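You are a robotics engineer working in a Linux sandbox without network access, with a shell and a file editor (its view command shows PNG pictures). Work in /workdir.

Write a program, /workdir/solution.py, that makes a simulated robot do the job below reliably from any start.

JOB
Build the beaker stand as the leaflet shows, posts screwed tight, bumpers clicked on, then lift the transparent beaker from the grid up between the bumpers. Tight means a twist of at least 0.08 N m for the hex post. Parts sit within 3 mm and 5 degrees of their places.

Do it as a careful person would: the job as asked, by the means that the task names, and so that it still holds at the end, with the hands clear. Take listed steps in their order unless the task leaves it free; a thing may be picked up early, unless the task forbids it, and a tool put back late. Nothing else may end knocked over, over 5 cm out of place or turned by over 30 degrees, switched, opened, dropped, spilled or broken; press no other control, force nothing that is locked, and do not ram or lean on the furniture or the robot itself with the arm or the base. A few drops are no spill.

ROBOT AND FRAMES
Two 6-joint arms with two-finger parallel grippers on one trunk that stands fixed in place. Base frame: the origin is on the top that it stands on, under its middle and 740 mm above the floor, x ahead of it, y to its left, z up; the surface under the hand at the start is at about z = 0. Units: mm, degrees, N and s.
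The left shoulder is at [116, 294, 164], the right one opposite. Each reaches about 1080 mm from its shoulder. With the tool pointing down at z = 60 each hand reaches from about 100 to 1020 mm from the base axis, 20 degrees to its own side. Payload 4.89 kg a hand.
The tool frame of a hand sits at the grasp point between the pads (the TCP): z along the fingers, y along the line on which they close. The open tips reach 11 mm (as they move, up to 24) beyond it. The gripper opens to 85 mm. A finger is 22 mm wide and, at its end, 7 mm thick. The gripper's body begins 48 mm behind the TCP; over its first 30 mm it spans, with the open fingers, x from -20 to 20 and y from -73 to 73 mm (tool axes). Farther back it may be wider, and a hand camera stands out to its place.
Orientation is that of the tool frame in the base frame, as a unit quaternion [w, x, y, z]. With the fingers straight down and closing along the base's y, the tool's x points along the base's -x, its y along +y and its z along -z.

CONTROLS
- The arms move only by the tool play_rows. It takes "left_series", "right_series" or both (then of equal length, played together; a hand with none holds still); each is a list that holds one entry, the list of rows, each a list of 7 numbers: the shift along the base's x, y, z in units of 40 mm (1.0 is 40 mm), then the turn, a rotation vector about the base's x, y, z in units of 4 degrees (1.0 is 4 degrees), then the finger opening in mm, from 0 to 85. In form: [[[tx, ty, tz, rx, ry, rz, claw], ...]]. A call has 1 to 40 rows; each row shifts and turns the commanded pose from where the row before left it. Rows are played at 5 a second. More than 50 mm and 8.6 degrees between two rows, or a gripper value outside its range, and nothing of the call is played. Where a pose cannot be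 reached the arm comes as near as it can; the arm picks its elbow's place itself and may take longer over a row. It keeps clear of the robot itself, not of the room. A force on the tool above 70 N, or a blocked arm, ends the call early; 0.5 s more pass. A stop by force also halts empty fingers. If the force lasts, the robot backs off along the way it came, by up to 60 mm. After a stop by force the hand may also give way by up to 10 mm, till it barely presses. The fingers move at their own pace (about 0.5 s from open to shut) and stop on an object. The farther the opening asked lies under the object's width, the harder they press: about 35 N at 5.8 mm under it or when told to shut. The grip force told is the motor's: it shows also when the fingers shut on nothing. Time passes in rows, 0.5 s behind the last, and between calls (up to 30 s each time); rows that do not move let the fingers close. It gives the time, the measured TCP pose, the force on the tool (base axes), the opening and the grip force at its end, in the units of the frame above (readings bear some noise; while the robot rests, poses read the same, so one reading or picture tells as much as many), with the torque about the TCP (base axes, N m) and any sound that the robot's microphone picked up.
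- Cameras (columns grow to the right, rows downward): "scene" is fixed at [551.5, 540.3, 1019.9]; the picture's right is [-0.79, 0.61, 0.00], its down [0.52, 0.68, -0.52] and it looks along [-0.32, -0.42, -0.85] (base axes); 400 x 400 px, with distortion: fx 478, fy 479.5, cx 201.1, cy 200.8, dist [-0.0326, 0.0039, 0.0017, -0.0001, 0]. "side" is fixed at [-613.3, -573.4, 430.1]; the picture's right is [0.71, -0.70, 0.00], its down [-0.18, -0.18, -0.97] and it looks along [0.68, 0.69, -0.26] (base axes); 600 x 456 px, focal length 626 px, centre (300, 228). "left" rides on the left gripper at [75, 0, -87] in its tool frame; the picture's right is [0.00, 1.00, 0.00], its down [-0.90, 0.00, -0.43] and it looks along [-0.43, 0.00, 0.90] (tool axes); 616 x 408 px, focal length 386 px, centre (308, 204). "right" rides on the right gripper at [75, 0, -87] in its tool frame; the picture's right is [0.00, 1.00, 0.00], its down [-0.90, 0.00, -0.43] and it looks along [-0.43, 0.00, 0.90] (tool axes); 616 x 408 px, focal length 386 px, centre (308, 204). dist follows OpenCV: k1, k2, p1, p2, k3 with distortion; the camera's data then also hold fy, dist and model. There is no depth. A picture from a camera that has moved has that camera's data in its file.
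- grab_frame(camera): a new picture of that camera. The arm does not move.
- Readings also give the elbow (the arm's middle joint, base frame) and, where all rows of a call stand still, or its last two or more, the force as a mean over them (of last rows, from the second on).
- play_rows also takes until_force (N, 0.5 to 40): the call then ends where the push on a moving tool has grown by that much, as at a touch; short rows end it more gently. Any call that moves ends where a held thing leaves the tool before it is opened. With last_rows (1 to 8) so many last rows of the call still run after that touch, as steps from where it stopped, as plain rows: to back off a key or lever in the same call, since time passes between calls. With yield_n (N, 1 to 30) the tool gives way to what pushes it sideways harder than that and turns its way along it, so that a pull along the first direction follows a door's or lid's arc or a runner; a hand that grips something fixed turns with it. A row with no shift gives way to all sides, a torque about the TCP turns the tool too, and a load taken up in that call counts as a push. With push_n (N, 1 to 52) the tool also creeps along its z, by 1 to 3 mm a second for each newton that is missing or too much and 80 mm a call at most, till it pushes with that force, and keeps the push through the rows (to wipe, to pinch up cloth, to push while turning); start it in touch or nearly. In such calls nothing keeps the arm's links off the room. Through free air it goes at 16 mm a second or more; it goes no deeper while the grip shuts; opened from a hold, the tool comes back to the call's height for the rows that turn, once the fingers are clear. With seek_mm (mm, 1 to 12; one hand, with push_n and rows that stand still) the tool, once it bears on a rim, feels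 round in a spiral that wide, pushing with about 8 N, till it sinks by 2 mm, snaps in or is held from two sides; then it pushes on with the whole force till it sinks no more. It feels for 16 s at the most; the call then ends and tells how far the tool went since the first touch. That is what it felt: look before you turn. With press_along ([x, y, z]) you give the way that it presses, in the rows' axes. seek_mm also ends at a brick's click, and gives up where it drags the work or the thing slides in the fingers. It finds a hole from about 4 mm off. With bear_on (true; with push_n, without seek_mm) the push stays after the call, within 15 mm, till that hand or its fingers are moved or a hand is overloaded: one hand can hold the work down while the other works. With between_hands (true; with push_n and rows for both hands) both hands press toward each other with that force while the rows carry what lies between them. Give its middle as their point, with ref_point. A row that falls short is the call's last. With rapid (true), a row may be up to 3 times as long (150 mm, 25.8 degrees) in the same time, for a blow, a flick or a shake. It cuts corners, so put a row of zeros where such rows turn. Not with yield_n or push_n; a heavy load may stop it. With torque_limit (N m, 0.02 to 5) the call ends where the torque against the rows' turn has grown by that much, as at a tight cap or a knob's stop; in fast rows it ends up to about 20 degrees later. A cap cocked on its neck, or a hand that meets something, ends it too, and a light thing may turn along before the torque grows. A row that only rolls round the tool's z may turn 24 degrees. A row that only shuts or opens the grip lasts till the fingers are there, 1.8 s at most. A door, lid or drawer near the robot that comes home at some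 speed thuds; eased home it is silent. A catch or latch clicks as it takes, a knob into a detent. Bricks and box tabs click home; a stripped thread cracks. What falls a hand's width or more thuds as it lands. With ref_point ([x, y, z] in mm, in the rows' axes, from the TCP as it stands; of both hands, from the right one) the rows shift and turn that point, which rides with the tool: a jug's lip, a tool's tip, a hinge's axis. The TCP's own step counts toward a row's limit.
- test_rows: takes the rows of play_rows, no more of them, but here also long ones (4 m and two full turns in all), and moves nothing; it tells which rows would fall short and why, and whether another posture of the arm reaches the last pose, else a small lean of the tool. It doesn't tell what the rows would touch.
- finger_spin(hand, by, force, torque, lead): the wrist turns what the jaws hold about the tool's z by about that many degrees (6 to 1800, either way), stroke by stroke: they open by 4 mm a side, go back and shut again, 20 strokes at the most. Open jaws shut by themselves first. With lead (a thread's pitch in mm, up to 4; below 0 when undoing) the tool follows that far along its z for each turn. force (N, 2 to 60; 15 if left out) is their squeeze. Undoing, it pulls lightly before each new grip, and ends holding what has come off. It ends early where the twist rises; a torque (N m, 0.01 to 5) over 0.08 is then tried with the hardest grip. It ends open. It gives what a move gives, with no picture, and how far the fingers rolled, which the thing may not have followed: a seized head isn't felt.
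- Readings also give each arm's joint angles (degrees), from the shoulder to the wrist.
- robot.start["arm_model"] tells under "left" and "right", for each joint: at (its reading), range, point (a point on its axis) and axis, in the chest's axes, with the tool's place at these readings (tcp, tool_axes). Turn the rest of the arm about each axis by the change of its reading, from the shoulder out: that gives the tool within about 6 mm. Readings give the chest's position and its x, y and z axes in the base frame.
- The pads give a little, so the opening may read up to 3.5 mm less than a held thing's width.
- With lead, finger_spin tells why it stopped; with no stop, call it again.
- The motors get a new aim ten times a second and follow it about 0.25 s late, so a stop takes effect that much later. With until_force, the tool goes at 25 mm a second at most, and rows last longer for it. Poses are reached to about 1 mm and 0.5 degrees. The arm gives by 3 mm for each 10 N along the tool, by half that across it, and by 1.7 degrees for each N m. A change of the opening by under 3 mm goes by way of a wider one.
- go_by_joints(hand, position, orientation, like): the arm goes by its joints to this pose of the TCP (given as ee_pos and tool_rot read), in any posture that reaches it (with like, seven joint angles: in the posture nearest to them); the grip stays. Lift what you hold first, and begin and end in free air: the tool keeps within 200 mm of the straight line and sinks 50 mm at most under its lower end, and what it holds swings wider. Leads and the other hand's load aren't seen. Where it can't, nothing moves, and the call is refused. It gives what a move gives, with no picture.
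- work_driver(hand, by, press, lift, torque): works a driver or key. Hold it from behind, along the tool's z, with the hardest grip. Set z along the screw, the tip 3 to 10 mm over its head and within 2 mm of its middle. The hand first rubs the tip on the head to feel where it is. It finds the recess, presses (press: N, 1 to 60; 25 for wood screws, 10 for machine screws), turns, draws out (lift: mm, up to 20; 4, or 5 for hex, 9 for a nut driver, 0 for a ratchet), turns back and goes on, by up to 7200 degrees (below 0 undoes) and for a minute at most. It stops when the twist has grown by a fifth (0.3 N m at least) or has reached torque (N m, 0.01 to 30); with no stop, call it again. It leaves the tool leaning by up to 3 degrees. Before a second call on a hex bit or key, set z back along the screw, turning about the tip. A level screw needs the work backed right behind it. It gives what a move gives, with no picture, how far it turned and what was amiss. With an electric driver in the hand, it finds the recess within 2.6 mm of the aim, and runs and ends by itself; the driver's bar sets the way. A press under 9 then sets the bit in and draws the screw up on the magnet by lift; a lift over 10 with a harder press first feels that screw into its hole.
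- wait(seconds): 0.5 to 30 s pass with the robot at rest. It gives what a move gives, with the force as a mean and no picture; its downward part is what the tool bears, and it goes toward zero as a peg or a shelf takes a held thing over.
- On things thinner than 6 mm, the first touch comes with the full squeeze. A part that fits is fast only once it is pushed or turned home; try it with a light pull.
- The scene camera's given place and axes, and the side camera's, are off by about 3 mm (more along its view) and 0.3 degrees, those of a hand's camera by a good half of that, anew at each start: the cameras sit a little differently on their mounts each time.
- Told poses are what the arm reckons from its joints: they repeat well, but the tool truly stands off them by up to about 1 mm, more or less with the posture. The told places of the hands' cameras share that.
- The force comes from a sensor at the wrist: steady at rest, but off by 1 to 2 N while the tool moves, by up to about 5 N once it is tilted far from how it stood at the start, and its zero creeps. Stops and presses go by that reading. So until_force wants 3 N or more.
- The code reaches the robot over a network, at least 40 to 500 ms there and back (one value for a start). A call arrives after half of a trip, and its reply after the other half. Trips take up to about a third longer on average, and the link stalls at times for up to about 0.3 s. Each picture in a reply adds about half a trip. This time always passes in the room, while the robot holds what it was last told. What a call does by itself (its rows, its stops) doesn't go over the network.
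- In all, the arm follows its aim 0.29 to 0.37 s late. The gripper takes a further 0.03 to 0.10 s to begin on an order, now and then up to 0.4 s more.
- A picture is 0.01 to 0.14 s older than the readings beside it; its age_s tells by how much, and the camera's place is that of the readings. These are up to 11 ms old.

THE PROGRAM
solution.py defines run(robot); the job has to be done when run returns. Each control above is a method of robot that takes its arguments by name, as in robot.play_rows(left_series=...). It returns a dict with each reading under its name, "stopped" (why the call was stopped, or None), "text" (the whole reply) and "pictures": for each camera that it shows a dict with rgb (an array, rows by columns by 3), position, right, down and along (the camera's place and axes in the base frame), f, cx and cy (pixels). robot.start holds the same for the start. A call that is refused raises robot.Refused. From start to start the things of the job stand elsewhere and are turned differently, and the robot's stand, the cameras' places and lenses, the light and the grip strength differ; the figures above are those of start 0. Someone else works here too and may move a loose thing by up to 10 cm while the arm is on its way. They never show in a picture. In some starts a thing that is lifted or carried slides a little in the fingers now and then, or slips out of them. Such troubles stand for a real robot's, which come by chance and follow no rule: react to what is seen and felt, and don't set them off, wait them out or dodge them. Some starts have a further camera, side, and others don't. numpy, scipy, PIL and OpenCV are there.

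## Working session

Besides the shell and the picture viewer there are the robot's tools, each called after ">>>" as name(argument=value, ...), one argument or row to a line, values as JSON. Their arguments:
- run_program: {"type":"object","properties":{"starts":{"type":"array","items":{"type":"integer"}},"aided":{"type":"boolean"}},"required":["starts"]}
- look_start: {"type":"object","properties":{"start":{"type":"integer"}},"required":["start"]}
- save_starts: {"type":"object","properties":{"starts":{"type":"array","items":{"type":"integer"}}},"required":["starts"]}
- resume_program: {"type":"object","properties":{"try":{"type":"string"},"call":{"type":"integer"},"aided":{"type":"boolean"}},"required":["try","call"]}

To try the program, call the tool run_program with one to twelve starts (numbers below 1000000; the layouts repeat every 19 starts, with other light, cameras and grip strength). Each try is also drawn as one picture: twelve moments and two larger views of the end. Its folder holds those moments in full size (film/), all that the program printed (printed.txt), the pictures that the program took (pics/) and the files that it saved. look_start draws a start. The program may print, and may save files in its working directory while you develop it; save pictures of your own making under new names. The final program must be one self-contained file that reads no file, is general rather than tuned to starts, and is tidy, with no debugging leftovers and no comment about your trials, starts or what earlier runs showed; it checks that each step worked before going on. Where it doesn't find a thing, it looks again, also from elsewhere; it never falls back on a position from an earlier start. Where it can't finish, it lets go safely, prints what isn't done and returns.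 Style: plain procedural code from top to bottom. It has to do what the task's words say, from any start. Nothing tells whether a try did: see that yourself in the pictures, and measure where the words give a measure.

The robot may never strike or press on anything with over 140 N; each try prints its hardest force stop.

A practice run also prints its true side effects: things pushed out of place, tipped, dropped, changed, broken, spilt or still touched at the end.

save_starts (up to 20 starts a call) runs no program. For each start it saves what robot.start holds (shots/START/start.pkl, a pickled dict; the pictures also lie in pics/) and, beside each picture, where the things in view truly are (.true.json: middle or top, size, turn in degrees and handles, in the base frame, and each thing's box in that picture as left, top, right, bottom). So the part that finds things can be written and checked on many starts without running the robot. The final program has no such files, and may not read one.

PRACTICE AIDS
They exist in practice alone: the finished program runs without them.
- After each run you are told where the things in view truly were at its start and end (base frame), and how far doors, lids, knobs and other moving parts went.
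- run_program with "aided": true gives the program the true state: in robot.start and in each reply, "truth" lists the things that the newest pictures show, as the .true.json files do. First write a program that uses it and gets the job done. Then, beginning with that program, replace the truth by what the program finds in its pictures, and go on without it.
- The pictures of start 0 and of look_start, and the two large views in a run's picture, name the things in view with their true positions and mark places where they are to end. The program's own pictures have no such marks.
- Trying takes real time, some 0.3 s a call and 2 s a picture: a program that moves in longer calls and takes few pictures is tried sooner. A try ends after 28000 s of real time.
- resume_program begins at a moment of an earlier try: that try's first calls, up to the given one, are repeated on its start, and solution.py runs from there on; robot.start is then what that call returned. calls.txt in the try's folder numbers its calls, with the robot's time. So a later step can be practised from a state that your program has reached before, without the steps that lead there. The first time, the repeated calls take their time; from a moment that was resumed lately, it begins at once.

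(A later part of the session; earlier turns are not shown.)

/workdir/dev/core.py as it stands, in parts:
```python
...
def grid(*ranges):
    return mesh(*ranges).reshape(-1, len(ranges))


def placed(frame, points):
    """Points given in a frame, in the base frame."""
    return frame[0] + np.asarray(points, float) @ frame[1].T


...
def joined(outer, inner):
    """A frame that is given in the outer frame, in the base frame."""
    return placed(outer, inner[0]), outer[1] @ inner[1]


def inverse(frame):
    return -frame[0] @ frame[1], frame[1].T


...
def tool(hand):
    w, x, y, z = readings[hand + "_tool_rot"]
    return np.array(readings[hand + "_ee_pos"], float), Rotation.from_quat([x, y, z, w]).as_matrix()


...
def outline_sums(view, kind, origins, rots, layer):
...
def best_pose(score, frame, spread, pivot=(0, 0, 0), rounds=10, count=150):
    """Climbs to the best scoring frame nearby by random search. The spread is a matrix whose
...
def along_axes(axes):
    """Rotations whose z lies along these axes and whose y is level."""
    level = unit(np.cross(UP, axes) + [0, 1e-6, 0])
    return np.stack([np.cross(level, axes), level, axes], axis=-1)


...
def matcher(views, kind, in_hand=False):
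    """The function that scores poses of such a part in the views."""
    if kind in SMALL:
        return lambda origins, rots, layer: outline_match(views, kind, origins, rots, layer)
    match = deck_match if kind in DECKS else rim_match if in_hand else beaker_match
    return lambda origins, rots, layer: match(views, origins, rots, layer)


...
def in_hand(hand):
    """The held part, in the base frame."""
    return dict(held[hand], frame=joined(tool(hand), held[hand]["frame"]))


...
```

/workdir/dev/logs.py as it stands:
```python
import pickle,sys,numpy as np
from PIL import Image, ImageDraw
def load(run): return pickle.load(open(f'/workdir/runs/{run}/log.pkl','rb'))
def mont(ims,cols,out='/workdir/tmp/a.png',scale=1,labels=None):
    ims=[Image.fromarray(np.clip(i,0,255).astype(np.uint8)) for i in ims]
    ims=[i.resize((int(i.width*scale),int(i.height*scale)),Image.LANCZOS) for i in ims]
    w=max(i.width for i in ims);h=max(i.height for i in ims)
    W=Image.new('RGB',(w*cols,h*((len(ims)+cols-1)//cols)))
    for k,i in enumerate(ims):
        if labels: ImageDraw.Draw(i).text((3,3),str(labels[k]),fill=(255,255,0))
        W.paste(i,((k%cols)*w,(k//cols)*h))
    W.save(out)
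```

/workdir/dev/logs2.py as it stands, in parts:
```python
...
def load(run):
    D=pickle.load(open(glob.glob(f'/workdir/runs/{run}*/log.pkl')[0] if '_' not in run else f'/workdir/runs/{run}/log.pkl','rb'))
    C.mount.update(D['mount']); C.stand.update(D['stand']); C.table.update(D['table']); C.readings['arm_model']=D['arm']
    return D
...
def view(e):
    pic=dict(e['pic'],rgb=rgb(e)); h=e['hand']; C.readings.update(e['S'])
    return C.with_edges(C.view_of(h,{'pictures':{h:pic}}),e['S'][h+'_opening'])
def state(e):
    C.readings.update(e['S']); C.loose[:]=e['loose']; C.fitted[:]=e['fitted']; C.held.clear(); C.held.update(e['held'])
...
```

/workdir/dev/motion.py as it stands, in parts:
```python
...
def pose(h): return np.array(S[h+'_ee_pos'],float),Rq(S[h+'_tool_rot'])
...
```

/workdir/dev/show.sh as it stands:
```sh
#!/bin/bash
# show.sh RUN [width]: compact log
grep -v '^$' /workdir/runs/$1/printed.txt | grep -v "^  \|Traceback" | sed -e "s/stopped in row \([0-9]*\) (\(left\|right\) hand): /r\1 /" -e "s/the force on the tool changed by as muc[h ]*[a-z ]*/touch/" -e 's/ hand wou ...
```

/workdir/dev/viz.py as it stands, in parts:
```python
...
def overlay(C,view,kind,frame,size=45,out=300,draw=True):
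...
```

```bash
cd /workdir; dev/show.sh 017_start3 240 | grep -n "FETCH.*beaker" | head -1; dev/show.sh 017_start3 240 | awk '/FETCH.*beaker/{f=1} f' | head -70
```

```text
163:[681] FETCH t1492 beaker [ 316.2 -212.9   89.8] t0 y36 s0.26
[681] FETCH t1492 beaker [ 316.2 -212.9   89.8] t0 y36 s0.26
[693] stock cpu128 beaker [ 317.7 -215.3   91.2] t0 y33 s0.26
[694]   test: left: row 4, 5 (row 4: the arm would meet the other arm; short by 87.0 mm and 0.0 degrees; no clear posture reaches the last pos
[695]   test: left: row 4, 5 (row 4: the arm would meet the other arm; short by 87.0 mm and 0.0 degrees; no clear posture reaches the last pos
[696]   test: left: row 6, 7 (row 6: the arm would meet the other arm; short by 143.0 mm and 0.0 degrees; no clear posture reaches the last po
[697]   test: left: row 4, 5, 6, 7 (row 4: the arm would meet the other arm; short by 21.0 mm and 22.0 degrees; no clear posture reaches the l
[703]   resighted grasp beaker [ 315.7 -214.3   91.2] t0 y35 s0.25 moved [-2.1  1.   0. ]
[705]   hold right [ 262.7 -249.9   85.7] lean [0.1 0. ] yaw -147 beaker [64.4  0.5 54.5] ax [0.001, -0.002, -1.0] w17.3
[706]   seat [0. 0.]
Trying again: the right hand has no room at the beaker's place
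[706]   recover
[707]   put_aside
[712]   resighted check_hold beaker [ 514.8 -408.3  101.8] t3 y180 s0.31 moved [-0.7  0.1  0.6]
[712]   inhand beaker [ 514.8 -408.3  101.8] t3 y180 s0.00 slid [-0.6 -0.1 -2.1] truth-c [ 18.2  -1.7 -21.8] yaw -179.0 tilt 0
[714]    ['lower'] r [582.5, -408.2, 53.1] F [-1.3, -0.3, 0.4] o 16.7 ['r20 the force on the tool changed by as mu']
[716] FETCH t1563 beaker [ 516. -408.   60.] t0 y180 s0.50
[719]   test: left: row 6, 7 (row 6: joint 3 at its end (1 is at the shoulder); short by 63.0 mm and 0.0 degrees; no clear posture reaches the
[720]   test: left: row 6, 7 (row 6: joint 3 at its end (1 is at the shoulder); short by 76.0 mm and 2.0 degrees; no clear posture reaches the
[721]   test: left: row 6, 7 (row 6: joint 3 at its end (1 is at the shoulder); short by 52.0 mm and 1.0 degrees; no clear posture reaches the
[722]   test: left: row 6, 7 (row 6: joint 3 at its end (1 is at the shoulder); short by 89.0 mm and 2.0 degrees; no clear posture reaches the
[723]   test: left: row 6, 7 (row 6: joint 3 at its end (1 is at the shoulder); short by 43.0 mm and 1.0 degrees; no clear posture reaches the
[724]   test: left: row 6, 7 (row 6: joint 3 at its end (1 is at the shoulder); short by 104.0 mm and 5.0 degrees; no clear posture reaches th
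[725]   test: left: row 5, 6 (row 5: joint 3 at its end (1 is at the shoulder); short by 37.0 mm and 2.0 degrees; no clear posture reaches the
[726]   test: left: row 6, 7 (row 6: joint 3 at its end (1 is at the shoulder); short by 116.0 mm and 6.0 degrees; no clear posture reaches th
[727]   test: left: row 5, 6 (row 5: joint 3 at its end (1 is at the shoulder); short by 35.0 mm and 2.0 degrees; no clear posture reaches the
[728]   test: left: row 6, 7 (row 6: joint 3 at its end (1 is at the shoulder); short by 125.0 mm and 8.0 degrees; no clear posture reaches th
[729]   test: left: row 5, 6 (row 5: joint 3 at its end (1 is at the shoulder); short by 36.0 mm and 3.0 degrees; no clear posture reaches the
[730]   test: left: row 6, 7 (row 6: joint 3 at its end (1 is at the shoulder); short by 134.0 mm and 11.0 degrees; no clear posture reaches t
[731]   test: left: row 5, 6 (row 5: joint 3 at its end (1 is at the shoulder); short by 41.0 mm and 4.0 degrees; no clear posture reaches the
[732]   test: left: row 6, 7 (row 6: joint 3 at its end (1 is at the shoulder); short by 139.0 mm and 13.0 degrees; no clear posture reaches t
[733]   test: left: row 5, 6 (row 5: joint 3 at its end (1 is at the shoulder); short by 50.0 mm and 5.0 degrees; no clear posture reaches the
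[734]   test: left: row 5, 6 (row 5: joint 3 at its end (1 is at the shoulder); short by 61.0 mm and 7.0 degrees; no clear posture reaches the
[735]   test: left: row 6, 7 (row 6: joint 3 at its end (1 is at the shoulder); short by 74.0 mm and 10.0 degrees; no clear posture reaches th
[736]   test: left: row 6, 7 (row 6: joint 3 at its end (1 is at the shoulder); short by 133.0 mm and 26.0 degrees; no clear posture reaches t
[737]   test: left: row 6, 7 (row 6: joint 3 at its end (1 is at the shoulder); short by 86.0 mm and 12.0 degrees; no clear posture reaches th
Trying again: the left hand finds no place to look from
[737]   recover
[737] FETCH t1568 beaker [ 516. -408.   60.] t0 y180 s0.50
[738]   test: left: row 6, 7 (row 6: joint 3 at its end (1 is at the shoulder); short by 63.0 mm and 0.0 degrees; no clear posture reaches the
[739]   test: left: row 6, 7 (row 6: joint 3 at its end (1 is at the shoulder); short by 76.0 mm and 2.0 degrees; no clear posture reaches the
[740]   test: left: row 6, 7 (row 6: joint 3 at its end (1 is at the shoulder); short by 52.0 mm and 1.0 degrees; no clear posture reaches the
[741]   test: left: row 6, 7 (row 6: joint 3 at its end (1 is at the shoulder); short by 89.0 mm and 2.0 degrees; no clear posture reaches the
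[742]   test: left: row 6, 7 (row 6: joint 3 at its end (1 is at the shoulder); short by 43.0 mm and 1.0 degrees; no clear posture reaches the
[743]   test: left: row 6, 7 (row 6: joint 3 at its end (1 is at the shoulder); short by 104.0 mm and 5.0 degrees; no clear posture reaches th
[744]   test: left: row 5, 6 (row 5: joint 3 at its end (1 is at the shoulder); short by 37.0 mm and 2.0 degrees; no clear posture reaches the
[745]   test: left: row 6, 7 (row 6: joint 3 at its end (1 is at the shoulder); short by 116.0 mm and 6.0 degrees; no clear posture reaches th
[746]   test: left: row 5, 6 (row 5: joint 3 at its end (1 is at the shoulder); short by 35.0 mm and 2.0 degrees; no clear posture reaches the
[747]   test: left: row 6, 7 (row 6: joint 3 at its end (1 is at the shoulder); short by 125.0 mm and 8.0 degrees; no clear posture reaches th
[748]   test: left: row 5, 6 (row 5: joint 3 at its end (1 is at the shoulder); short by 36.0 mm and 3.0 degrees; no clear posture reaches the
[749]   test: left: row 6, 7 (row 6: joint 3 at its end (1 is at the shoulder); short by 134.0 mm and 11.0 degrees; no clear posture reaches t
[750]   test: left: row 5, 6 (row 5: joint 3 at its end (1 is at the shoulder); short by 41.0 mm and 4.0 degrees; no clear posture reaches the
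[751]   test: left: row 6, 7 (row 6: joint 3 at its end (1 is at the shoulder); short by 139.0 mm and 13.0 degrees; no clear posture reaches t
[752]   test: left: row 5, 6 (row 5: joint 3 at its end (1 is at the shoulder); short by 50.0 mm and 5.0 degrees; no clear posture reaches the
[753]   test: left: row 5, 6 (row 5: joint 3 at its end (1 is at the shoulder); short by 61.0 mm and 7.0 degrees; no clear posture reaches the
[754]   test: left: row 6, 7 (row 6: joint 3 at its end (1 is at the shoulder); short by 74.0 mm and 10.0 degrees; no clear posture reaches th
[755]   test: left: row 6, 7 (row 6: joint 3 at its end (1 is at the shoulder); short by 133.0 mm and 26.0 degrees; no clear posture reaches t
[756]   test: left: row 6, 7 (row 6: joint 3 at its end (1 is at the shoulder); short by 86.0 mm and 12.0 degrees; no clear posture reaches th
Trying again: the left hand finds no place to look from
[756]   recover
[756] FETCH t1568 beaker [ 516. -408.   60.] t0 y180 s0.50
[757]   test: left: row 6, 7 (row 6: joint 3 at its end (1 is at the shoulder); short by 63.0 mm and 0.0 degrees; no clear posture reaches the
[758]   test: left: row 6, 7 (row 6: joint 3 at its end (1 is at the shoulder); short by 76.0 mm and 2.0 degrees; no clear posture reaches the
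[759]   test: left: row 6, 7 (row 6: joint 3 at its end (1 is at the shoulder); short by 52.0 mm and 1.0 degrees; no clear posture reaches the
[760]   test: left: row 6, 7 (row 6: joint 3 at its end (1 is at the shoulder); short by 89.0 mm and 2.0 degrees; no clear posture reaches the
[761]   test: left: row 6, 7 (row 6: joint 3 at its end (1 is at the shoulder); short by 43.0 mm and 1.0 degrees; no clear posture reaches the
[762]   test: left: row 6, 7 (row 6: joint 3 at its end (1 is at the shoulder); short by 104.0 mm and 5.0 degrees; no clear posture reaches th
[763]   test: left: row 5, 6 (row 5: joint 3 at its end (1 is at the shoulder); short by 37.0 mm and 2.0 degrees; no clear posture reaches the
[764]   test: left: row 6, 7 (row 6: joint 3 at its end (1 is at the shoulder); short by 116.0 mm and 6.0 degrees; no clear posture reaches th
[765]   test: left: row 5, 6 (row 5: joint 3 at its end (1 is at the shoulder); short by 35.0 mm and 2.0 degrees; no clear posture reaches the
[766]   test: left: row 6, 7 (row 6: joint 3 at its end (1 is at the shoulder); short by 125.0 mm and 8.0 degrees; no clear posture reaches th
```

```bash
cd /workdir; dev/show.sh 017_start6 230 | grep -v "test:" | awk '/FETCH.*spacer/{f=1} f' | head -70; cat dev/logs2.py
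```

```text
[304] FETCH t865 spacer [460.8  32.   34.7] t0 y0 s0.37
[316] stock cpu91 spacer [460.7  31.9  34. ] t0 y0 s0.39
[320]   resighted grasp spacer [461.1  31.9  34. ] t0 y-2 s0.37 moved [0.3 0.  0. ]
[322]   hold left [463.9  32.2  55.1] lean [-3.2 11.6] yaw 15 spacer [-8.7  0.  55. ] ax [0.209, -0.0, -0.978] w18.1
[323]   seat [ 50.8 -50.8]
[327]   inhand spacer [ 419.6 -101.4  159.1] t0 y-60 s0.00 slid [ 0.2  0.  -1. ] truth-c [ 0.4  0.4 -0.1] yaw 85.0 tilt 0
[329]    ['lower'] l [420.4, -103.1, 131.1] F [0.5, 0.1, 0.2] o 18.1 ['r29 touch']
[329]   seated left [ 420.4 -103.1  131.1] lean [8.4 8.7] yaw -45 off [-0.4  0.1  1.2] False nudge [0.3 0.  0. ]
[331] FETCH t922 spacer [300.6  55.3  34.2] t0 y0 s0.43
[343] stock cpu97 bumper [223.7  -8.4  10.3] t0 y0 s0.60; bumper [241.5 -56.9  10.4] t0 y0 s0.59; spacer [300.6  55.4  34.3] t0 y0 s0.40
[347]   resighted grasp spacer [300.6  55.1  34.3] t0 y1 s0.38 moved [ 0.1 -0.3  0. ]
[349]   hold left [300.4  55.6  39.4] lean [ 0. -0.] yaw -90 spacer [-0.3  0.  39.6] ax [0.0, 0.0, -1.0] w17.6
[350]   seat [50.8 50.8]
[354]   inhand spacer [418.4   0.3 139. ] t0 y45 s0.00 slid [ 0. -0. 19.] truth-c [-0.4 -0.3  0. ] yaw 33.0 tilt 0
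[356]    ['lower'] l [418.2, 0.5, 134.2] F [-0.4, -0.3, 0.5] o 17.6 ['r31 touch']
[356]   seated left [418.2   0.5 134.2] lean [-0.  -0.1] yaw -45 off [-0.2 -0.2  0.2] False nudge [0.3 0.  0. ]
[358] FETCH t982 spacer [ 481.3 -104.4   33.3] t0 y0 s0.39
[372] stock cpu103 spacer [ 481.3 -104.5   34.6] t0 y0 s0.46
[377]   resighted grasp spacer [ 481.4 -104.5   34.6] t0 y-1 s0.42 moved [ 0.1 -0.  -0. ]
[379]   hold right [ 481.8 -104.8   39.4] lean [ 0.  -0.1] yaw -180 spacer [-0.5 -0.  39.3] ax [0.002, 0.0, -1.0] w18.1
[380]   seat [-50.8 -50.8]
[384]   inhand spacer [ 317.4 -100.6  159. ] t0 y-45 s0.00 slid [0. 0. 0.] truth-c [-0.4  0.6  0. ] yaw -38.0 tilt 0
[386]    ['lower'] r [317.7, -101.5, 115.1] F [0.4, -0.5, 0.7] o 18.1 ['r30 the force on the tool changed by as mu']
[386]   seated right [ 317.7 -101.5  115.1] lean [-0.1 -0.1] yaw 135 off [ 0.1 -0.   0.1] False nudge [0. 0. 0.]
[388] FETCH t1053 spacer [447.  206.8   8.2] t88 y91 s0.38
[402] stock cpu107 spacer [446.8 207.1   8.5] t90 y89 s0.39
[406]   resighted grasp spacer [446.3 206.9   8.5] t90 y90 s0.35 moved [-0.5 -0.2  0. ]
[408]   hold left [447.1 185.6  26.9] lean [-0.1  0.1] yaw -88 spacer [-13.1   0.   18.5] ax [1.0, -0.0, -0.003] w18.1
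[409]   hand_over
[412]   inhand spacer [428.5 -30.7 241.3] t57 y-91 s0.00 slid [-5.4 -0.   2.2] truth-c [-0.5  2.7 11.7] yaw 149.0 tilt 45
[415]   resighted hand_over spacer [428.2 -29.4 242.5] t57 y-91 s0.16 moved [-0.3  1.3  1.2]
[417]   hold right [428.9 -46.2 253.2] lean [57.2 -0.1] yaw 90 spacer [-0.   0.  54.4] ax [-0.003, -0.0, -1.0] w18.1
[421]   seat [-50.8  50.8]
[425]   inhand spacer [318.6   0.3 165.4] t0 y-135 s0.00 slid [-0.1  0.  -7. ] truth-c [ 5.4  6.7 -2.4] yaw 96.0 tilt 12
[427]    ['lower'] r [316.7, -0.3, 133.6] F [0.6, -0.6, 0.1] o 18.1 ['r21 the force on the tool changed by as mu']
[428]   inhand spacer [316.8  -0.2 113.7] t0 y-136 s0.00 slid [-0. -0.  7.] truth-c [6.2 6.2 4.3] yaw 96.0 tilt 13
[428]   seated right [316.7  -0.3 133.6] lean [-0.   0.1] yaw 45 off [-1.1 -0.7  3.5] False nudge [0. 0. 0.]
[430]   verify
[444]   resighted verify spacer [ 417.8 -101.3  110.3] t0 y-60 s0.37 moved [-0.4 -0.1  0.4]
[444]   resighted verify spacer [418.1   0.6 109.9] t0 y45 s0.39 moved [-0.3  0.2  0. ]
[444]   resighted verify spacer [ 316.5 -101.   110.2] t0 y-45 s0.41 moved [-0.2  0.1  0.3]
[444]   resighted verify spacer [315.3  -0.9 111.2] t0 y-136 s0.08 moved [-1.5 -1.4  1.3]
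Trying again: a look at the stand does not show each spacer in its place
[444]   recover
[445] FETCH t1180 spacer [315.3  -0.9 111.2] t0 y-136 s0.50
[457] stock cpu112 bumper [241.3 -57.1   9.4] t0 y0 s0.59; bumper [223.6  -8.5   9.8] t0 y0 s0.58
Trying again: a closer look shows no spacer there
[457]   recover
[458] SURVEY ()
[522] stock cpu125 pinned deck [ 415.5 -450.1   14.3] t9 y-128 s0.46; beaker [ 368.3 -214.4   90. ] t0 y33 s0.26; bumper [241.3 -57.1   9.4] t0 y0 s0.59; bumper [223.6  -8.5   9.8] t0 y0 s0.58; bumper [ 223.6 -171.6    9.9] t0 y0 
[522] stock cpu144 beaker [ 367.8 -214.6   89.8] t0 y34 s0.26; pinned deck [ 415.5 -450.1   14.3] t9 y-128 s0.46; bumper [ 223.7 -171.8   10.4] t0 y0 s0.47; bumper [223.7  -8.7   9.4] t0 y0 s0.46; bumper [ 232.7 -119.6   10.3] t0 
[522] SURVEY ()
[580] stock cpu154 pinned deck [ 415.6 -450.1   14.4] t9 y52 s0.43; beaker [ 367.8 -214.6   89.8] t0 y34 s0.26; bumper [ 223.7 -171.8   10.4] t0 y0 s0.47; bumper [223.7  -8.7   9.4] t0 y0 s0.46; bumper [ 232.7 -119.6   10.3] t0 y0
[580] stock cpu171 beaker [ 366.7 -213.2   91.5] t0 y35 s0.26; pinned deck [ 415.6 -450.1   14.4] t9 y52 s0.43; bumper [ 231.9 -119.3   10.7] t0 y0 s0.49; bumper [241.3 -56.9  10.2] t0 y0 s0.49; bumper [223.4  -8.3  10.3] t0 y0 s0
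[580] SURVEY ()
[644] stock cpu180 pinned deck [ 415.6 -450.    14.7] t9 y-128 s0.48; beaker [ 366.7 -213.2   91.5] t0 y35 s0.26; bumper [ 231.9 -119.3   10.7] t0 y0 s0.49; bumper [241.3 -56.9  10.2] t0 y0 s0.49; bumper [223.4  -8.3  10.3] t0 y0 
[644] stock cpu194 beaker [ 368.3 -214.5   91.2] t0 y33 s0.25; pinned deck [ 415.6 -450.    14.7] t9 y-128 s0.48; bumper [241.4 -56.9  10.6] t0 y0 s0.48; bumper [223.9  -8.5  10.4] t0 y0 s0.44; bumper [ 223.5 -171.7   10.5] t0 y0 
Trying again: no spacer is to be seen
[644]   recover
[645] FETCH t1514 spacer [547.1 510.2  17.3] t113 y-100 s0.29
[665] stock cpu197 
Trying again: a closer look shows no spacer there
[665]   recover
[666] SURVEY ()
[730] stock cpu209 pinned deck [ 415.6 -450.1   14.3] t9 y-128 s0.45; beaker [ 368.3 -214.5   91.2] t0 y33 s0.25; bumper [241.4 -56.9  10.6] t0 y0 s0.48; bumper [223.9  -8.5  10.4] t0 y0 s0.44; bumper [ 223.5 -171.7   10.5] t0 y0 
[730] stock cpu227 beaker [ 367.7 -214.8   89.4] t0 y34 s0.25; pinned deck [ 415.6 -450.1   14.3] t9 y-128 s0.45; bumper [223.4  -8.7  10. ] t0 y0 s0.48; bumper [ 224.  -171.8   10.3] t0 y0 s0.43; bumper [ 232.8 -119.7   10. ] t0 
[730] SURVEY ()
[788] stock cpu237 pinned deck [ 415.3 -450.1   14.1] t9 y-128 s0.42; beaker [ 367.7 -214.8   89.4] t0 y34 s0.25; bumper [223.4  -8.7  10. ] t0 y0 s0.48; bumper [ 224.  -171.8   10.3] t0 y0 s0.43; bumper [ 232.8 -119.7   10. ] t0 
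[788] stock cpu254 beaker [ 366.6 -213.3   91.4] t0 y35 s0.26; pinned deck [ 415.3 -450.1   14.1] t9 y-128 s0.42; bumper [ 223.2 -171.5   10.8] t0 y0 s0.50; bumper [223.5  -8.2  10.6] t0 y0 s0.48; bumper [241.3 -56.9  10.2] t0 y0 
[788] SURVEY ()
import sys; sys.path.insert(0,'/workdir/dev')
import pickle,numpy as np,cv2,glob
import core as C
from logs import mont
np.set_printoptions(precision=1,suppress=True)
def load(run):
    D=pickle.load(open(glob.glob(f'/workdir/runs/{run}*/log.pkl')[0] if '_' not in run else f'/workdir/runs/{run}/log.pkl','rb'))
    C.mount.update(D['mount']); C.stand.update(D['stand']); C.table.update(D['table']); C.readings['arm_model']=D['arm']
    return D
def rgb(e): return cv2.imdecode(e['pic']['rgb'],1)
def view(e):
    pic=dict(e['pic'],rgb=rgb(e)); h=e['hand']; C.readings.update(e['S'])
    return C.with_edges(C.view_of(h,{'pictures':{h:pic}}),e['S'][h+'_opening'])
def state(e):
    C.readings.update(e['S']); C.loose[:]=e['loose']; C.fitted[:]=e['fitted']; C.held.clear(); C.held.update(e['held'])
def between(D,a,b): return [e for e in D['log'] if a<=e['call']<=b]
if __name__=='__main__':
    D=load(sys.argv[1]); E=between(D,int(sys.argv[2]),int(sys.argv[3]))
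    n=len(E); mont([rgb(e) for e in E],min(n,3 if n<10 else 4),scale=0.75 if n<10 else 0.55,labels=['%d %s'%(e['call'],e['stack'][-1:]) for e in E])
    for e in E:
        if len(sys.argv)>4: print(e['call'],[(t['centre'],t['yaw'],t['tilt']) for t in e['truth'] or [] if sys.argv[4] in t['name']])
```

```bash
cd /workdir; dev/show.sh 017_start13 230 | sed -n 106,122p; dev/show.sh 017_start13 230 | sed -n 160,176p;  dev/show.sh 017_start2 230 | sed -n 155,168p
```

```text
[431] FETCH t984 pinned deck [ 404.9 -383.9   15.2] t9 y85 s0.45
[445] stock cpu75 pinned deck [ 404.6 -383.7   15.4] t9 y85 s0.51
[449]   resighted grasp pinned deck [ 404.2 -383.1   15.4] t9 y85 s0.48 moved [-0.4  0.7  0. ]
Trying again: the fingers did not shut on the pinned deck
[452]   recover
[453] FETCH t1022 pinned deck [ 404.6 -383.7   15.4] t9 y85 s0.51
[465] stock cpu76 pinned deck [ 353.7 -437.6    7.2] t3 y-101 s0.47
[477] stock cpu77 pinned deck [ 353.9 -437.8    7.5] t3 y-101 s0.50
[481]   resighted grasp pinned deck [ 353.5 -437.1    7.5] t3 y-101 s0.53 moved [-0.4  0.7  0. ]
[482]    ['grasp'] r [366.5, -372.4, 39.0] F [-0.8, 1.4, 0.2] o 19.2 ['r17 the force on the tool changed by as mu']
[483]   hold right [ 366.5 -372.4   39.1] lean [ 3.  -0.2] yaw -11 pinned deck [  0.1 -67.8  28.1] ax [0.004, -0.001, -1.0] w2.9
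[484]   seat [0. 0.]
[489]   resighted check_hold pinned deck [366.6  -0.8 177.9] t2 y-0 s0.50 moved [-0.3  0.  -3.4]
[489]   inhand pinned deck [366.6  -0.8 177.9] t2 y-0 s0.00 slid [-0.5  0.3  4.4] truth-c [ 0.4 -0.2  6.1] yaw 90.0 tilt 2
[491]    ['lower'] r [299.3, 0.3, 168.8] F [0.0, 0.5, -1.5] o 3.2 ['r28 the force on the tool changed by as mu']
[491]   seated right [299.3   0.3 168.8] lean [-0.2 -2.2] yaw 90 off [-0.1 -0.   0.1] False nudge [0. 0. 0.]
[493]   verify
[635]   resighted verify bumper [325.1   0.3 149.2] t0 y14 s0.53 moved [-0.4  0.2 -1.1]
[635] SURVEY ()
[699] stock cpu90 beaker [ 377.2 -164.4   83.3] t0 y29 s0.21
[699] stock cpu96 beaker [ 374.6 -160.5   86.6] t0 y34 s0.27
[699] FETCH t1390 beaker [ 374.6 -160.5   86.6] t0 y34 s0.27
[711] stock cpu97 beaker [ 374.2 -162.1   90.5] t0 y32 s0.26
[715]   resighted grasp beaker [ 373.4 -159.5   90.5] t0 y34 s0.25 moved [-0.8  2.6  0. ]
[717]   hold left [ 318.8 -195.5   85.5] lean [0.3 0.3] yaw -148 beaker [65.1  0.4 54.9] ax [-0.002, -0.007, -1.0] w17.3
[718]   seat [0. 0.]
[722]   resighted check_hold beaker [368.    1.  258.7] t4 y46 s0.37 moved [0.  0.3 0.1]
[722]   inhand beaker [368.    1.  258.7] t4 y46 s0.00 slid [-2.5 -0.2 -1.7] truth-c [-13.  -14.  -19.7] yaw 45.0 tilt 0
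[724]    ['lower'] l [321.3, -46.6, 190.9] F [0.3, 0.4, 1.2] o 17.3 ['r38 touch']
[724]   seated left [321.3 -46.6 190.9] lean [ 3.  -2.4] yaw -135 off [0.  0.1 3.9] False nudge [ 0.6 -0.2  0. ]
[726]   verify
[738]   resighted verify beaker [368.2   2.5 197.6] t0 y46 s0.24 moved [ 0.8  2.3 -0.4]
The stand is built and the beaker stands on it.
cpu 98 pictures 147 calls 740
[617]   resighted verify bumper [275.8   0.5 149.6] t0 y-15 s0.53 moved [-0.4  0.  -1.1]
[617] FETCH t1344 beaker [ 319.8 -163.2   89.8] t0 y35 s0.27
[629] stock cpu102 beaker [ 320.4 -165.5   91. ] t0 y33 s0.25
[633]   resighted grasp beaker [ 320.  -163.4   91. ] t0 y35 s0.26 moved [-0.4  2.1  0. ]
[635]   hold left [ 265.6 -200.7   85.5] lean [0.  0.3] yaw -147 beaker [65.8 -0.1 54.3] ax [-0.003, -0.003, -1.0] w17.2
[636]   seat [0. 0.]
[640]   resighted check_hold beaker [317.3  -1.1 258.6] t3 y44 s0.26 moved [-0.1 -0.4  0.3]
[640]   inhand beaker [317.3  -1.1 258.6] t3 y44 s0.00 slid [ 1.3  1.7 -1.7] truth-c [-11.3 -11.9 -20.6] yaw 45.0 tilt 0
[642]    ['lower'] l [272.4, -46.4, 196.8] F [-0.2, -1.6, 0.5] o 17.2 ['r38 touch']
[642]   seated left [272.4 -46.4 196.8] lean [-0.8  2.4] yaw -134 off [ 0.4 -0.6  3.2] False nudge [-0.3 -0.3  0. ]
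[644]   verify
[656]   resighted verify beaker [316.2   0.8 199.5] t0 y47 s0.25 moved [-1.9  0.3  1.1]
The stand is built and the beaker stands on it.
cpu 102 pictures 126 calls 658
```

```bash
cd /workdir; python3 dev/logs2.py 017_start6 406 444 spacer
```

```text
406 [([418.0, -101.0, 110.0], 85.0, 0), ([317.0, -101.0, 110.0], -39.0, 0), ([447.0, 207.0, 9.0], 2.0, 90), ([418.0, 1.0, 110.0], 33.0, 0)]
412 [([418.0, -101.0, 110.0], 85.0, 0), ([317.0, -101.0, 110.0], -39.0, 0), ([428.0, -28.0, 253.0], 149.0, 45), ([418.0, 1.0, 110.0], 33.0, 0)]
415 [([418.0, -101.0, 110.0], 85.0, 0), ([317.0, -101.0, 110.0], -39.0, 0), ([428.0, -28.0, 253.0], 149.0, 45), ([418.0, 1.0, 110.0], 33.0, 0)]
425 [([418.0, -101.0, 110.0], 85.0, 0), ([317.0, -101.0, 110.0], -39.0, 0), ([324.0, 7.0, 163.0], 96.0, 12), ([418.0, 1.0, 110.0], 33.0, 0)]
428 [([418.0, -101.0, 110.0], 85.0, 0), ([317.0, -101.0, 110.0], -39.0, 0), ([323.0, 6.0, 118.0], 96.0, 13), ([418.0, 1.0, 110.0], 33.0, 0)]
438 [([418.0, -101.0, 110.0], 85.0, 0), ([317.0, -101.0, 110.0], -39.0, 0), ([321.0, 6.0, 115.0], 98.0, 12), ([418.0, 1.0, 110.0], 33.0, 0)]
441 [([418.0, -101.0, 110.0], 85.0, 0), ([317.0, -101.0, 110.0], -39.0, 0), ([321.0, 6.0, 115.0], 98.0, 12), ([418.0, 1.0, 110.0], 33.0, 0)]
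444 [([418.0, -101.0, 110.0], 85.0, 0), ([317.0, -101.0, 110.0], -39.0, 0), ([321.0, 6.0, 115.0], 98.0, 12), ([418.0, 1.0, 110.0], 33.0, 0)]
```

View /workdir/tmp/a.png

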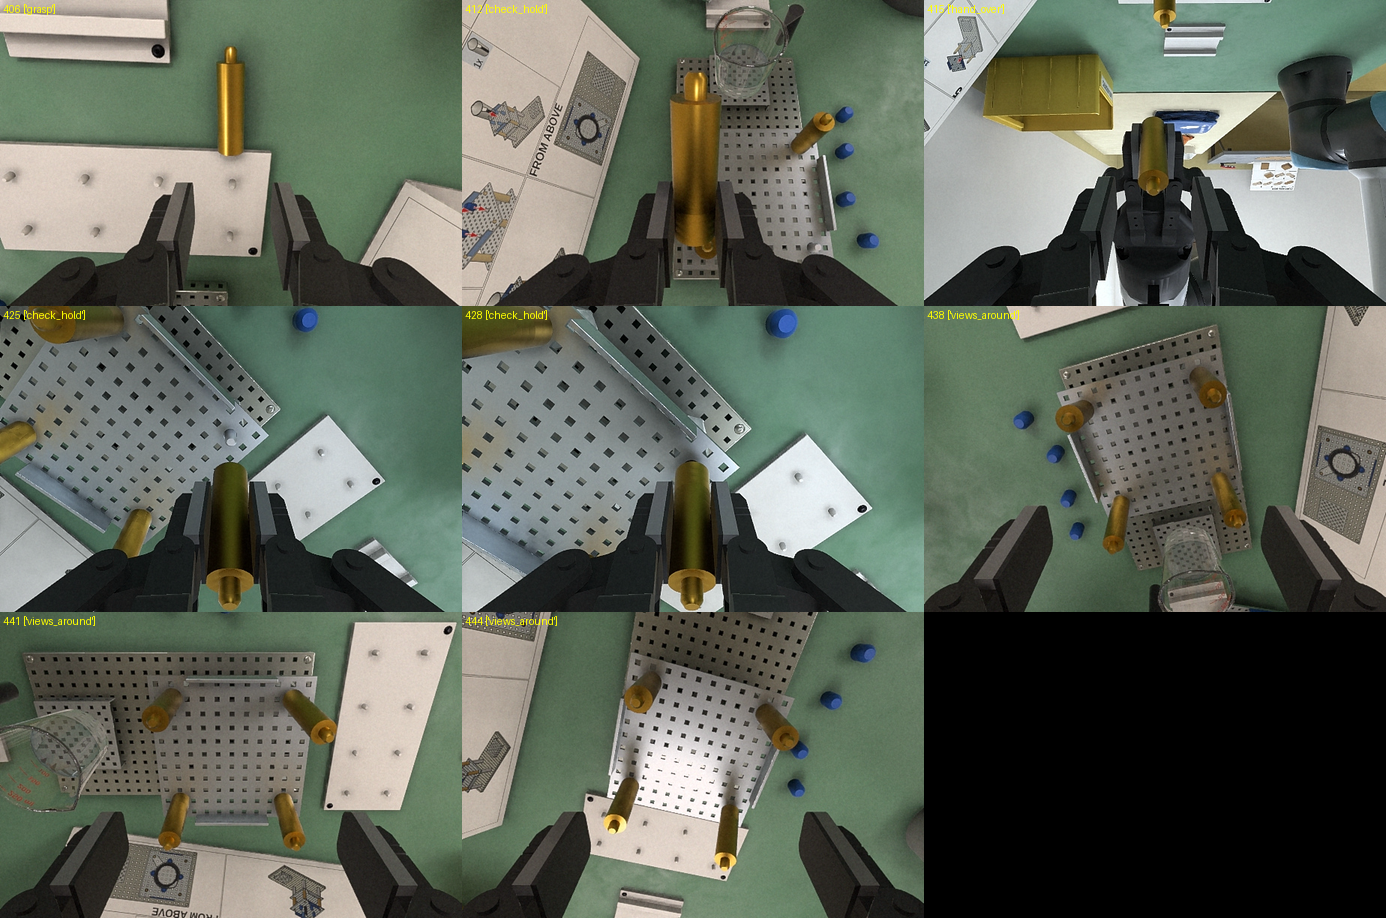

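```bash
cd /workdir; cat dev/viz.py; cat dev/evalhold.py; cat dev/logs.py
```

```text
import numpy as np, cv2
def overlay(C,view,kind,frame,size=45,out=300,draw=True):
    mid=frame[0]+frame[1][:,2]*C.KINDS[kind]['length']/2
    c=C.project(view,mid); d=(mid-view['eye'])@view['axes'][2]
    half=size*view['f']/d; s=out/(2*half)
    M=np.array([[s,0,out/2-s*c[0]],[0,s,out/2-s*c[1]]])
    im=cv2.warpAffine(view['rgb'],M,(out,out),flags=cv2.INTER_CUBIC).clip(0,255).astype(np.uint8)
    if not draw: return im
    ax=frame[1][:,2]; ac=C.unit(np.cross(ax,view['eye']-frame[0])+1e-6); F=np.stack([np.cross(ac,ax),ac,ax],1)
    sh=C.KINDS[kind]
    for E,R in [(sh['round'],F)]+([(sh['facets'],frame[1])] if 'facets' in sh else []):
        P=frame[0]+E[:,0]@R.T
        vis=(((E[:,2]@R.T)*(P-view['eye'])).sum(1)<0)|(((E[:,3]@R.T)*(P-view['eye'])).sum(1)<0)
        for p in C.project(view,P[vis]):
            q=M@[p[0],p[1],1]; cv2.circle(im,(int(q[0]*16),int(q[1]*16)),16,(255,0,0),-1,cv2.LINE_AA,4)
    return im
import sys; sys.path.insert(0,'/workdir/dev')
from logs2 import *
N={'hex post':'hex post','spacer':'brass spacer','bumper':'guide bumper','plain deck':'plain deck','pinned deck':'pinned deck','beaker':'small transparent beaker'}
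OFF={'hex post':1.0,'spacer':0.8,'bumper':0.5,'plain deck':5.5,'pinned deck':4.5,'beaker':0}
for run in sys.argv[1:]:
    D=load(run); out=[]
    for e in D['log']:
        if e['stack'][-1:]!=['check_hold']: continue
        v=view(e); state(e); h=e['hand']; T=C.tool(h); part=dict(C.held[h],frame=C.joined(T,C.held[h]['frame'])); k=part['kind']
        c=C.centre_of(part); own=[t for t in e['truth'] if t['name']==N[k]]
        t=min(own,key=lambda t:np.linalg.norm(np.array(t['centre'])-c)); d=t['centre'][2]-c[2]-OFF[k]
        s=np.arange(-12,40,0.5); O=part['frame'][0]-s[:,None]*C.UP; R=np.tile(part['frame'][1],(len(s),1,1))
        res=[]
        for layer in('soft','sharp'):
            sc=np.max([C.match([v],k,O+dy*T[1][:,1],R,layer) for dy in(-.5,0,.5)],axis=0); i=np.argmax(sc); far=np.abs(s-s[i])>3
            res.append('%5.1f %.2f/%.2f'%(-s[i],sc[i],sc[far].max()))
        out.append('%s %d %s true %5.1f | %s'%(run[-2:],e['call'],k[:6],d,' | '.join(res)))
    print('\n'.join(out))
import pickle,sys,numpy as np
from PIL import Image, ImageDraw
def load(run): return pickle.load(open(f'/workdir/runs/{run}/log.pkl','rb'))
def mont(ims,cols,out='/workdir/tmp/a.png',scale=1,labels=None):
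    ims=[Image.fromarray(np.clip(i,0,255).astype(np.uint8)) for i in ims]
    ims=[i.resize((int(i.width*scale),int(i.height*scale)),Image.LANCZOS) for i in ims]
    w=max(i.width for i in ims);h=max(i.height for i in ims)
    W=Image.new('RGB',(w*cols,h*((len(ims)+cols-1)//cols)))
    for k,i in enumerate(ims):
        if labels: ImageDraw.Draw(i).text((3,3),str(labels[k]),fill=(255,255,0))
        W.paste(i,((k%cols)*w,(k//cols)*h))
    W.save(out)
```

```bash
cd /workdir; cat > tmp/e1.py <<'E'
import sys; sys.path.insert(0,'/workdir/dev')
from logs2 import *
from viz import overlay
from scipy.spatial.transform import Rotation
D=load('017_start6')
e=[e for e in D['log'] if e['call']==412][0]
v=view(e); state(e); h=e['hand']; part=C.in_hand(h); pose=C.tool(h)
match=C.matcher([v],'spacer',True)
pads=C.placed(pose,15*C.UP)
aside, rise, angle = C.grid((-0.5, 0, 0.5), np.arange(-40, 16, 1.0), range(-24, 25, 2)).T
turns = Rotation.from_rotvec(angle[:, None] * pose[1][:, 1], degrees=True).as_matrix()
origins = pads + turns @ (part["frame"][0] - pads) + rise[:, None] * C.UP
rots = turns @ part["frame"][1]
O=origins + aside[:, None] * pose[1][:, 1]
a,b=[match(O, rots, layer) for layer in ("soft", "sharp")]
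s=a+b
for k in np.argsort(-s)[:12]: print(aside[k],rise[k],angle[k],round(a[k],2),round(b[k],2))
for k in np.flatnonzero((np.abs(rise)<=1)&(angle==0)): print('n',aside[k],rise[k],angle[k],round(a[k],2),round(b[k],2), C.outline_sums(v,'spacer',O[k:k+1],rots[k:k+1],'sharp')[:,0].round(3).tolist())
k=np.argmax(s)
print(C.outline_sums(v,'spacer',O[k:k+1],rots[k:k+1],'sharp')[:,0].round(3).tolist())
mont([overlay(C,v,'spacer',part['frame'],out=600),overlay(C,v,'spacer',(O[k],rots[k]),out=600)],2)
E
python3 tmp/e1.py
```

```text
0.5 0.0 -2.0 0.4 0.21
0.5 0.0 0.0 0.4 0.21
0.0 0.0 0.0 0.37 0.22
0.5 -1.0 0.0 0.39 0.21
0.0 0.0 -2.0 0.38 0.22
0.0 -1.0 -2.0 0.35 0.23
0.0 1.0 -2.0 0.36 0.21
0.0 -1.0 0.0 0.37 0.21
0.0 1.0 -4.0 0.34 0.23
0.5 -1.0 -2.0 0.37 0.2
0.5 1.0 -2.0 0.39 0.18
0.5 1.0 -4.0 0.37 0.19
n -0.5 -1.0 0.0 0.29 0.15 [[25.354000091552734, 1.0390000343322754, 12.015999794006348, 0.9279999732971191], [81.30500030517578, 19.663999557495117, 36.39899826049805, 23.576000213623047]]
n -0.5 0.0 0.0 0.29 0.15 [[27.915000915527344, 1.121000051498413, 9.805999755859375, 1.5210000276565552], [77.87000274658203, 19.658000946044922, 36.37300109863281, 23.5939998626709]]
n -0.5 1.0 0.0 0.25 0.13 [[28.503000259399414, 1.2910000085830688, 5.185999870300293, 1.1100000143051147], [74.427001953125, 19.45599937438965, 36.34700012207031, 23.613000869750977]]
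n 0.0 -1.0 0.0 0.37 0.21 [[22.68000030517578, 3.3910000324249268, 9.348999977111816, 5.513000011444092], [64.1719970703125, 19.663999557495117, 36.400001525878906, 23.576000213623047]]
n 0.0 0.0 0.0 0.37 0.22 [[21.288999557495117, 3.5250000953674316, 8.531000137329102, 8.444000244140625], [63.62200164794922, 19.656999588012695, 36.37300109863281, 23.5939998626709]]
n 0.0 1.0 0.0 0.34 0.18 [[20.690000534057617, 3.5899999141693115, 2.253999948501587, 9.442000389099121], [63.242000579833984, 19.649999618530273, 36.34700012207031, 23.613000869750977]]
n 0.5 -1.0 0.0 0.39 0.21 [[22.764999389648438, 3.559999942779541, 10.083999633789062, 4.531000137329102], [59.029998779296875, 19.952999114990234, 36.400001525878906, 23.576000213623047]]
n 0.5 0.0 0.0 0.4 0.21 [[22.319000244140625, 3.5179998874664307, 8.484999656677246, 5.298999786376953], [59.07400131225586, 19.541000366210938, 36.37300109863281, 23.5939998626709]]
n 0.5 1.0 0.0 0.36 0.17 [[24.347999572753906, 3.500999927520752, 3.2850000858306885, 4.015999794006348], [59.11899948120117, 19.131000518798828, 36.34700012207031, 23.613000869750977]]
[[21.517000198364258, 3.0309998989105225, 9.967000007629395, 5.186999797821045], [59.40299987792969, 19.07900047302246, 36.21500015258789, 23.601999282836914]]
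```

View /workdir/tmp/a.png

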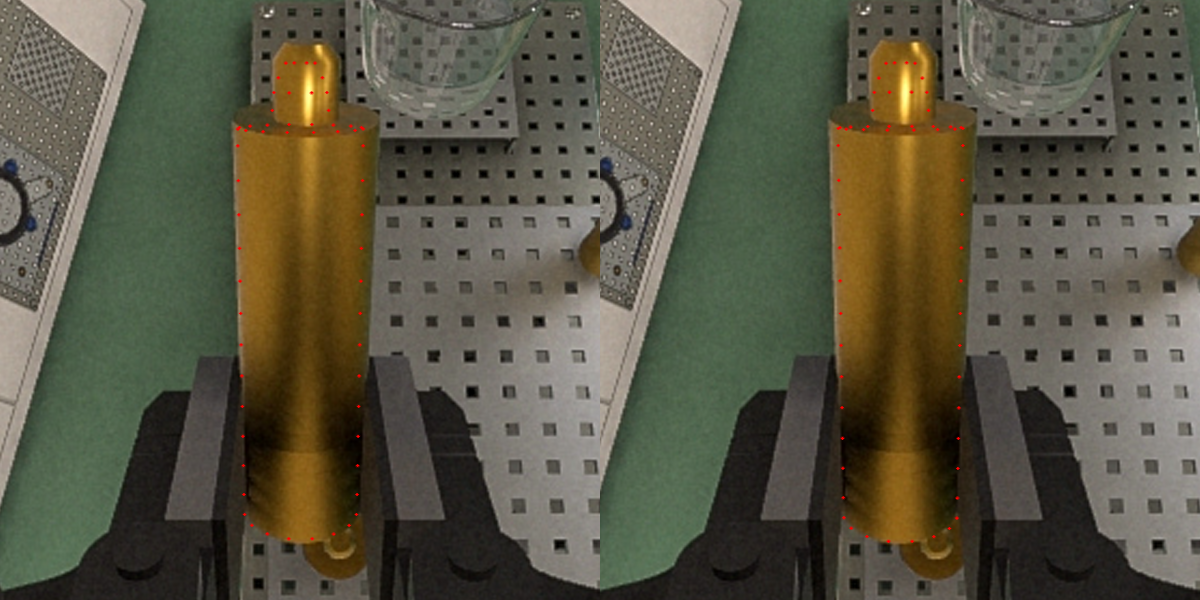

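```bash
cd /workdir; cat > tmp/e1.py <<'E'
import sys; sys.path.insert(0,'/workdir/dev')
from logs2 import *
from viz import overlay
from scipy.spatial.transform import Rotation
D=load('017_start6')
e=[e for e in D['log'] if e['call']==412][0]
v=view(e); state(e); h=e['hand']; pose=C.tool(h)
fr=C.joined(pose,(np.array([-13.1,0,18.5]),C.along_axes(np.array([1.,0,0]))))
match=C.matcher([v],'spacer',True)
for l in('soft','sharp'): print(match(fr[0][None],fr[1][None],l), C.outline_sums(v,'spacer',fr[0][None],fr[1][None],l)[:,0].round(1).tolist())
f2,s=C.best_pose(lambda o,r:match(o,r,'soft'),fr,np.eye(6)*1.5,(0,0,30),12,200)
f3,s3=C.best_pose(lambda o,r:match(o,r,'sharp'),f2,np.eye(6)*.5,(0,0,30),12,200)
print(s,s3,C.joined(C.inverse(pose),f3)[0],C.joined(C.inverse(pose),f3)[1][:,2].round(3).tolist())
print(C.mount)
mont([overlay(C,v,'spacer',fr,out=600),overlay(C,v,'spacer',f3,out=600)],2)
E
python3 tmp/e1.py
```

```text
[0.1] [[37.400001525878906, 1.2999999523162842, -4.400000095367432, 11.600000381469727], [56.0, 19.700000762939453, 38.599998474121094, 28.100000381469727]]
[0.1] [[17.399999618530273, 0.8999999761581421, -6.0, 3.799999952316284], [56.0, 19.700000762939453, 38.599998474121094, 28.100000381469727]]
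0.42922962141245513 0.39734114481878746 [-14.1   0.4  17.4] [1.0, -0.001, 0.002]
{'left': array([-0.8,  0.2,  4.5,  0. ,  0. ,  0. ]), 'right': array([ 0.4,  1.6,  2.4,  0.1, -0.1, -0. ])}
```

View /workdir/tmp/a.png

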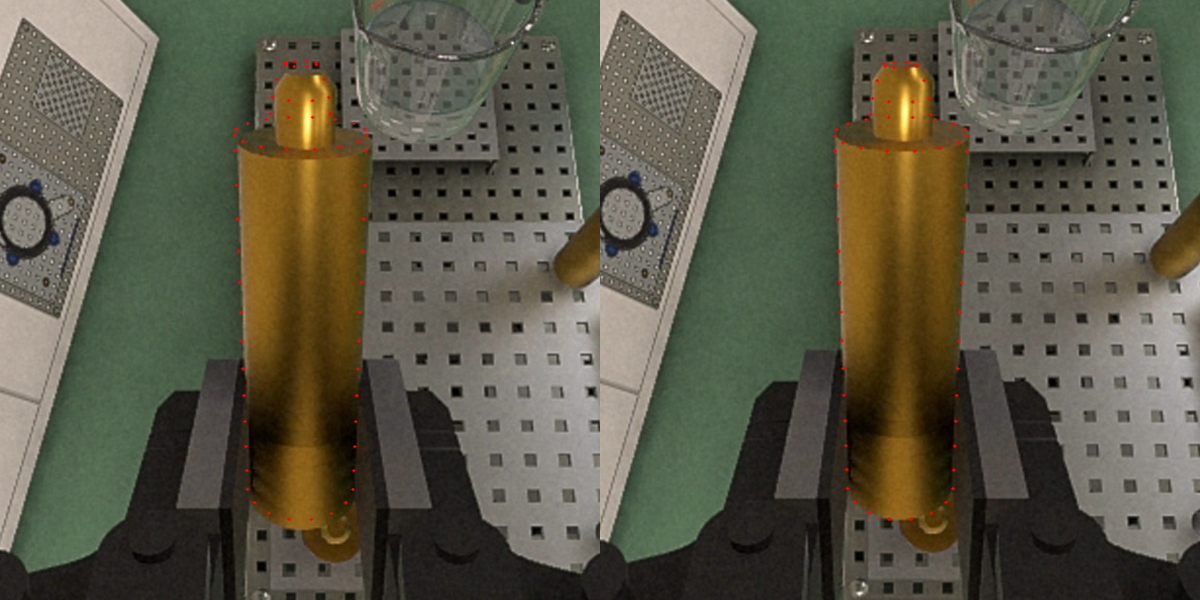

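```bash
cd /workdir; python3 dev/logs2.py 017_start2 618 660 beaker
```

```text
623 [([306.0, -175.0, 72.0], 34.0, 0)]
626 [([306.0, -175.0, 72.0], 34.0, 0)]
629 [([306.0, -175.0, 72.0], 34.0, 0)]
633 [([306.0, -175.0, 72.0], 34.0, 0)]
640 [([306.0, -13.0, 238.0], 45.0, 0)]
650 [([305.0, -13.0, 180.0], 46.0, 0)]
653 [([305.0, -13.0, 180.0], 46.0, 0)]
656 [([305.0, -13.0, 180.0], 46.0, 0)]
```

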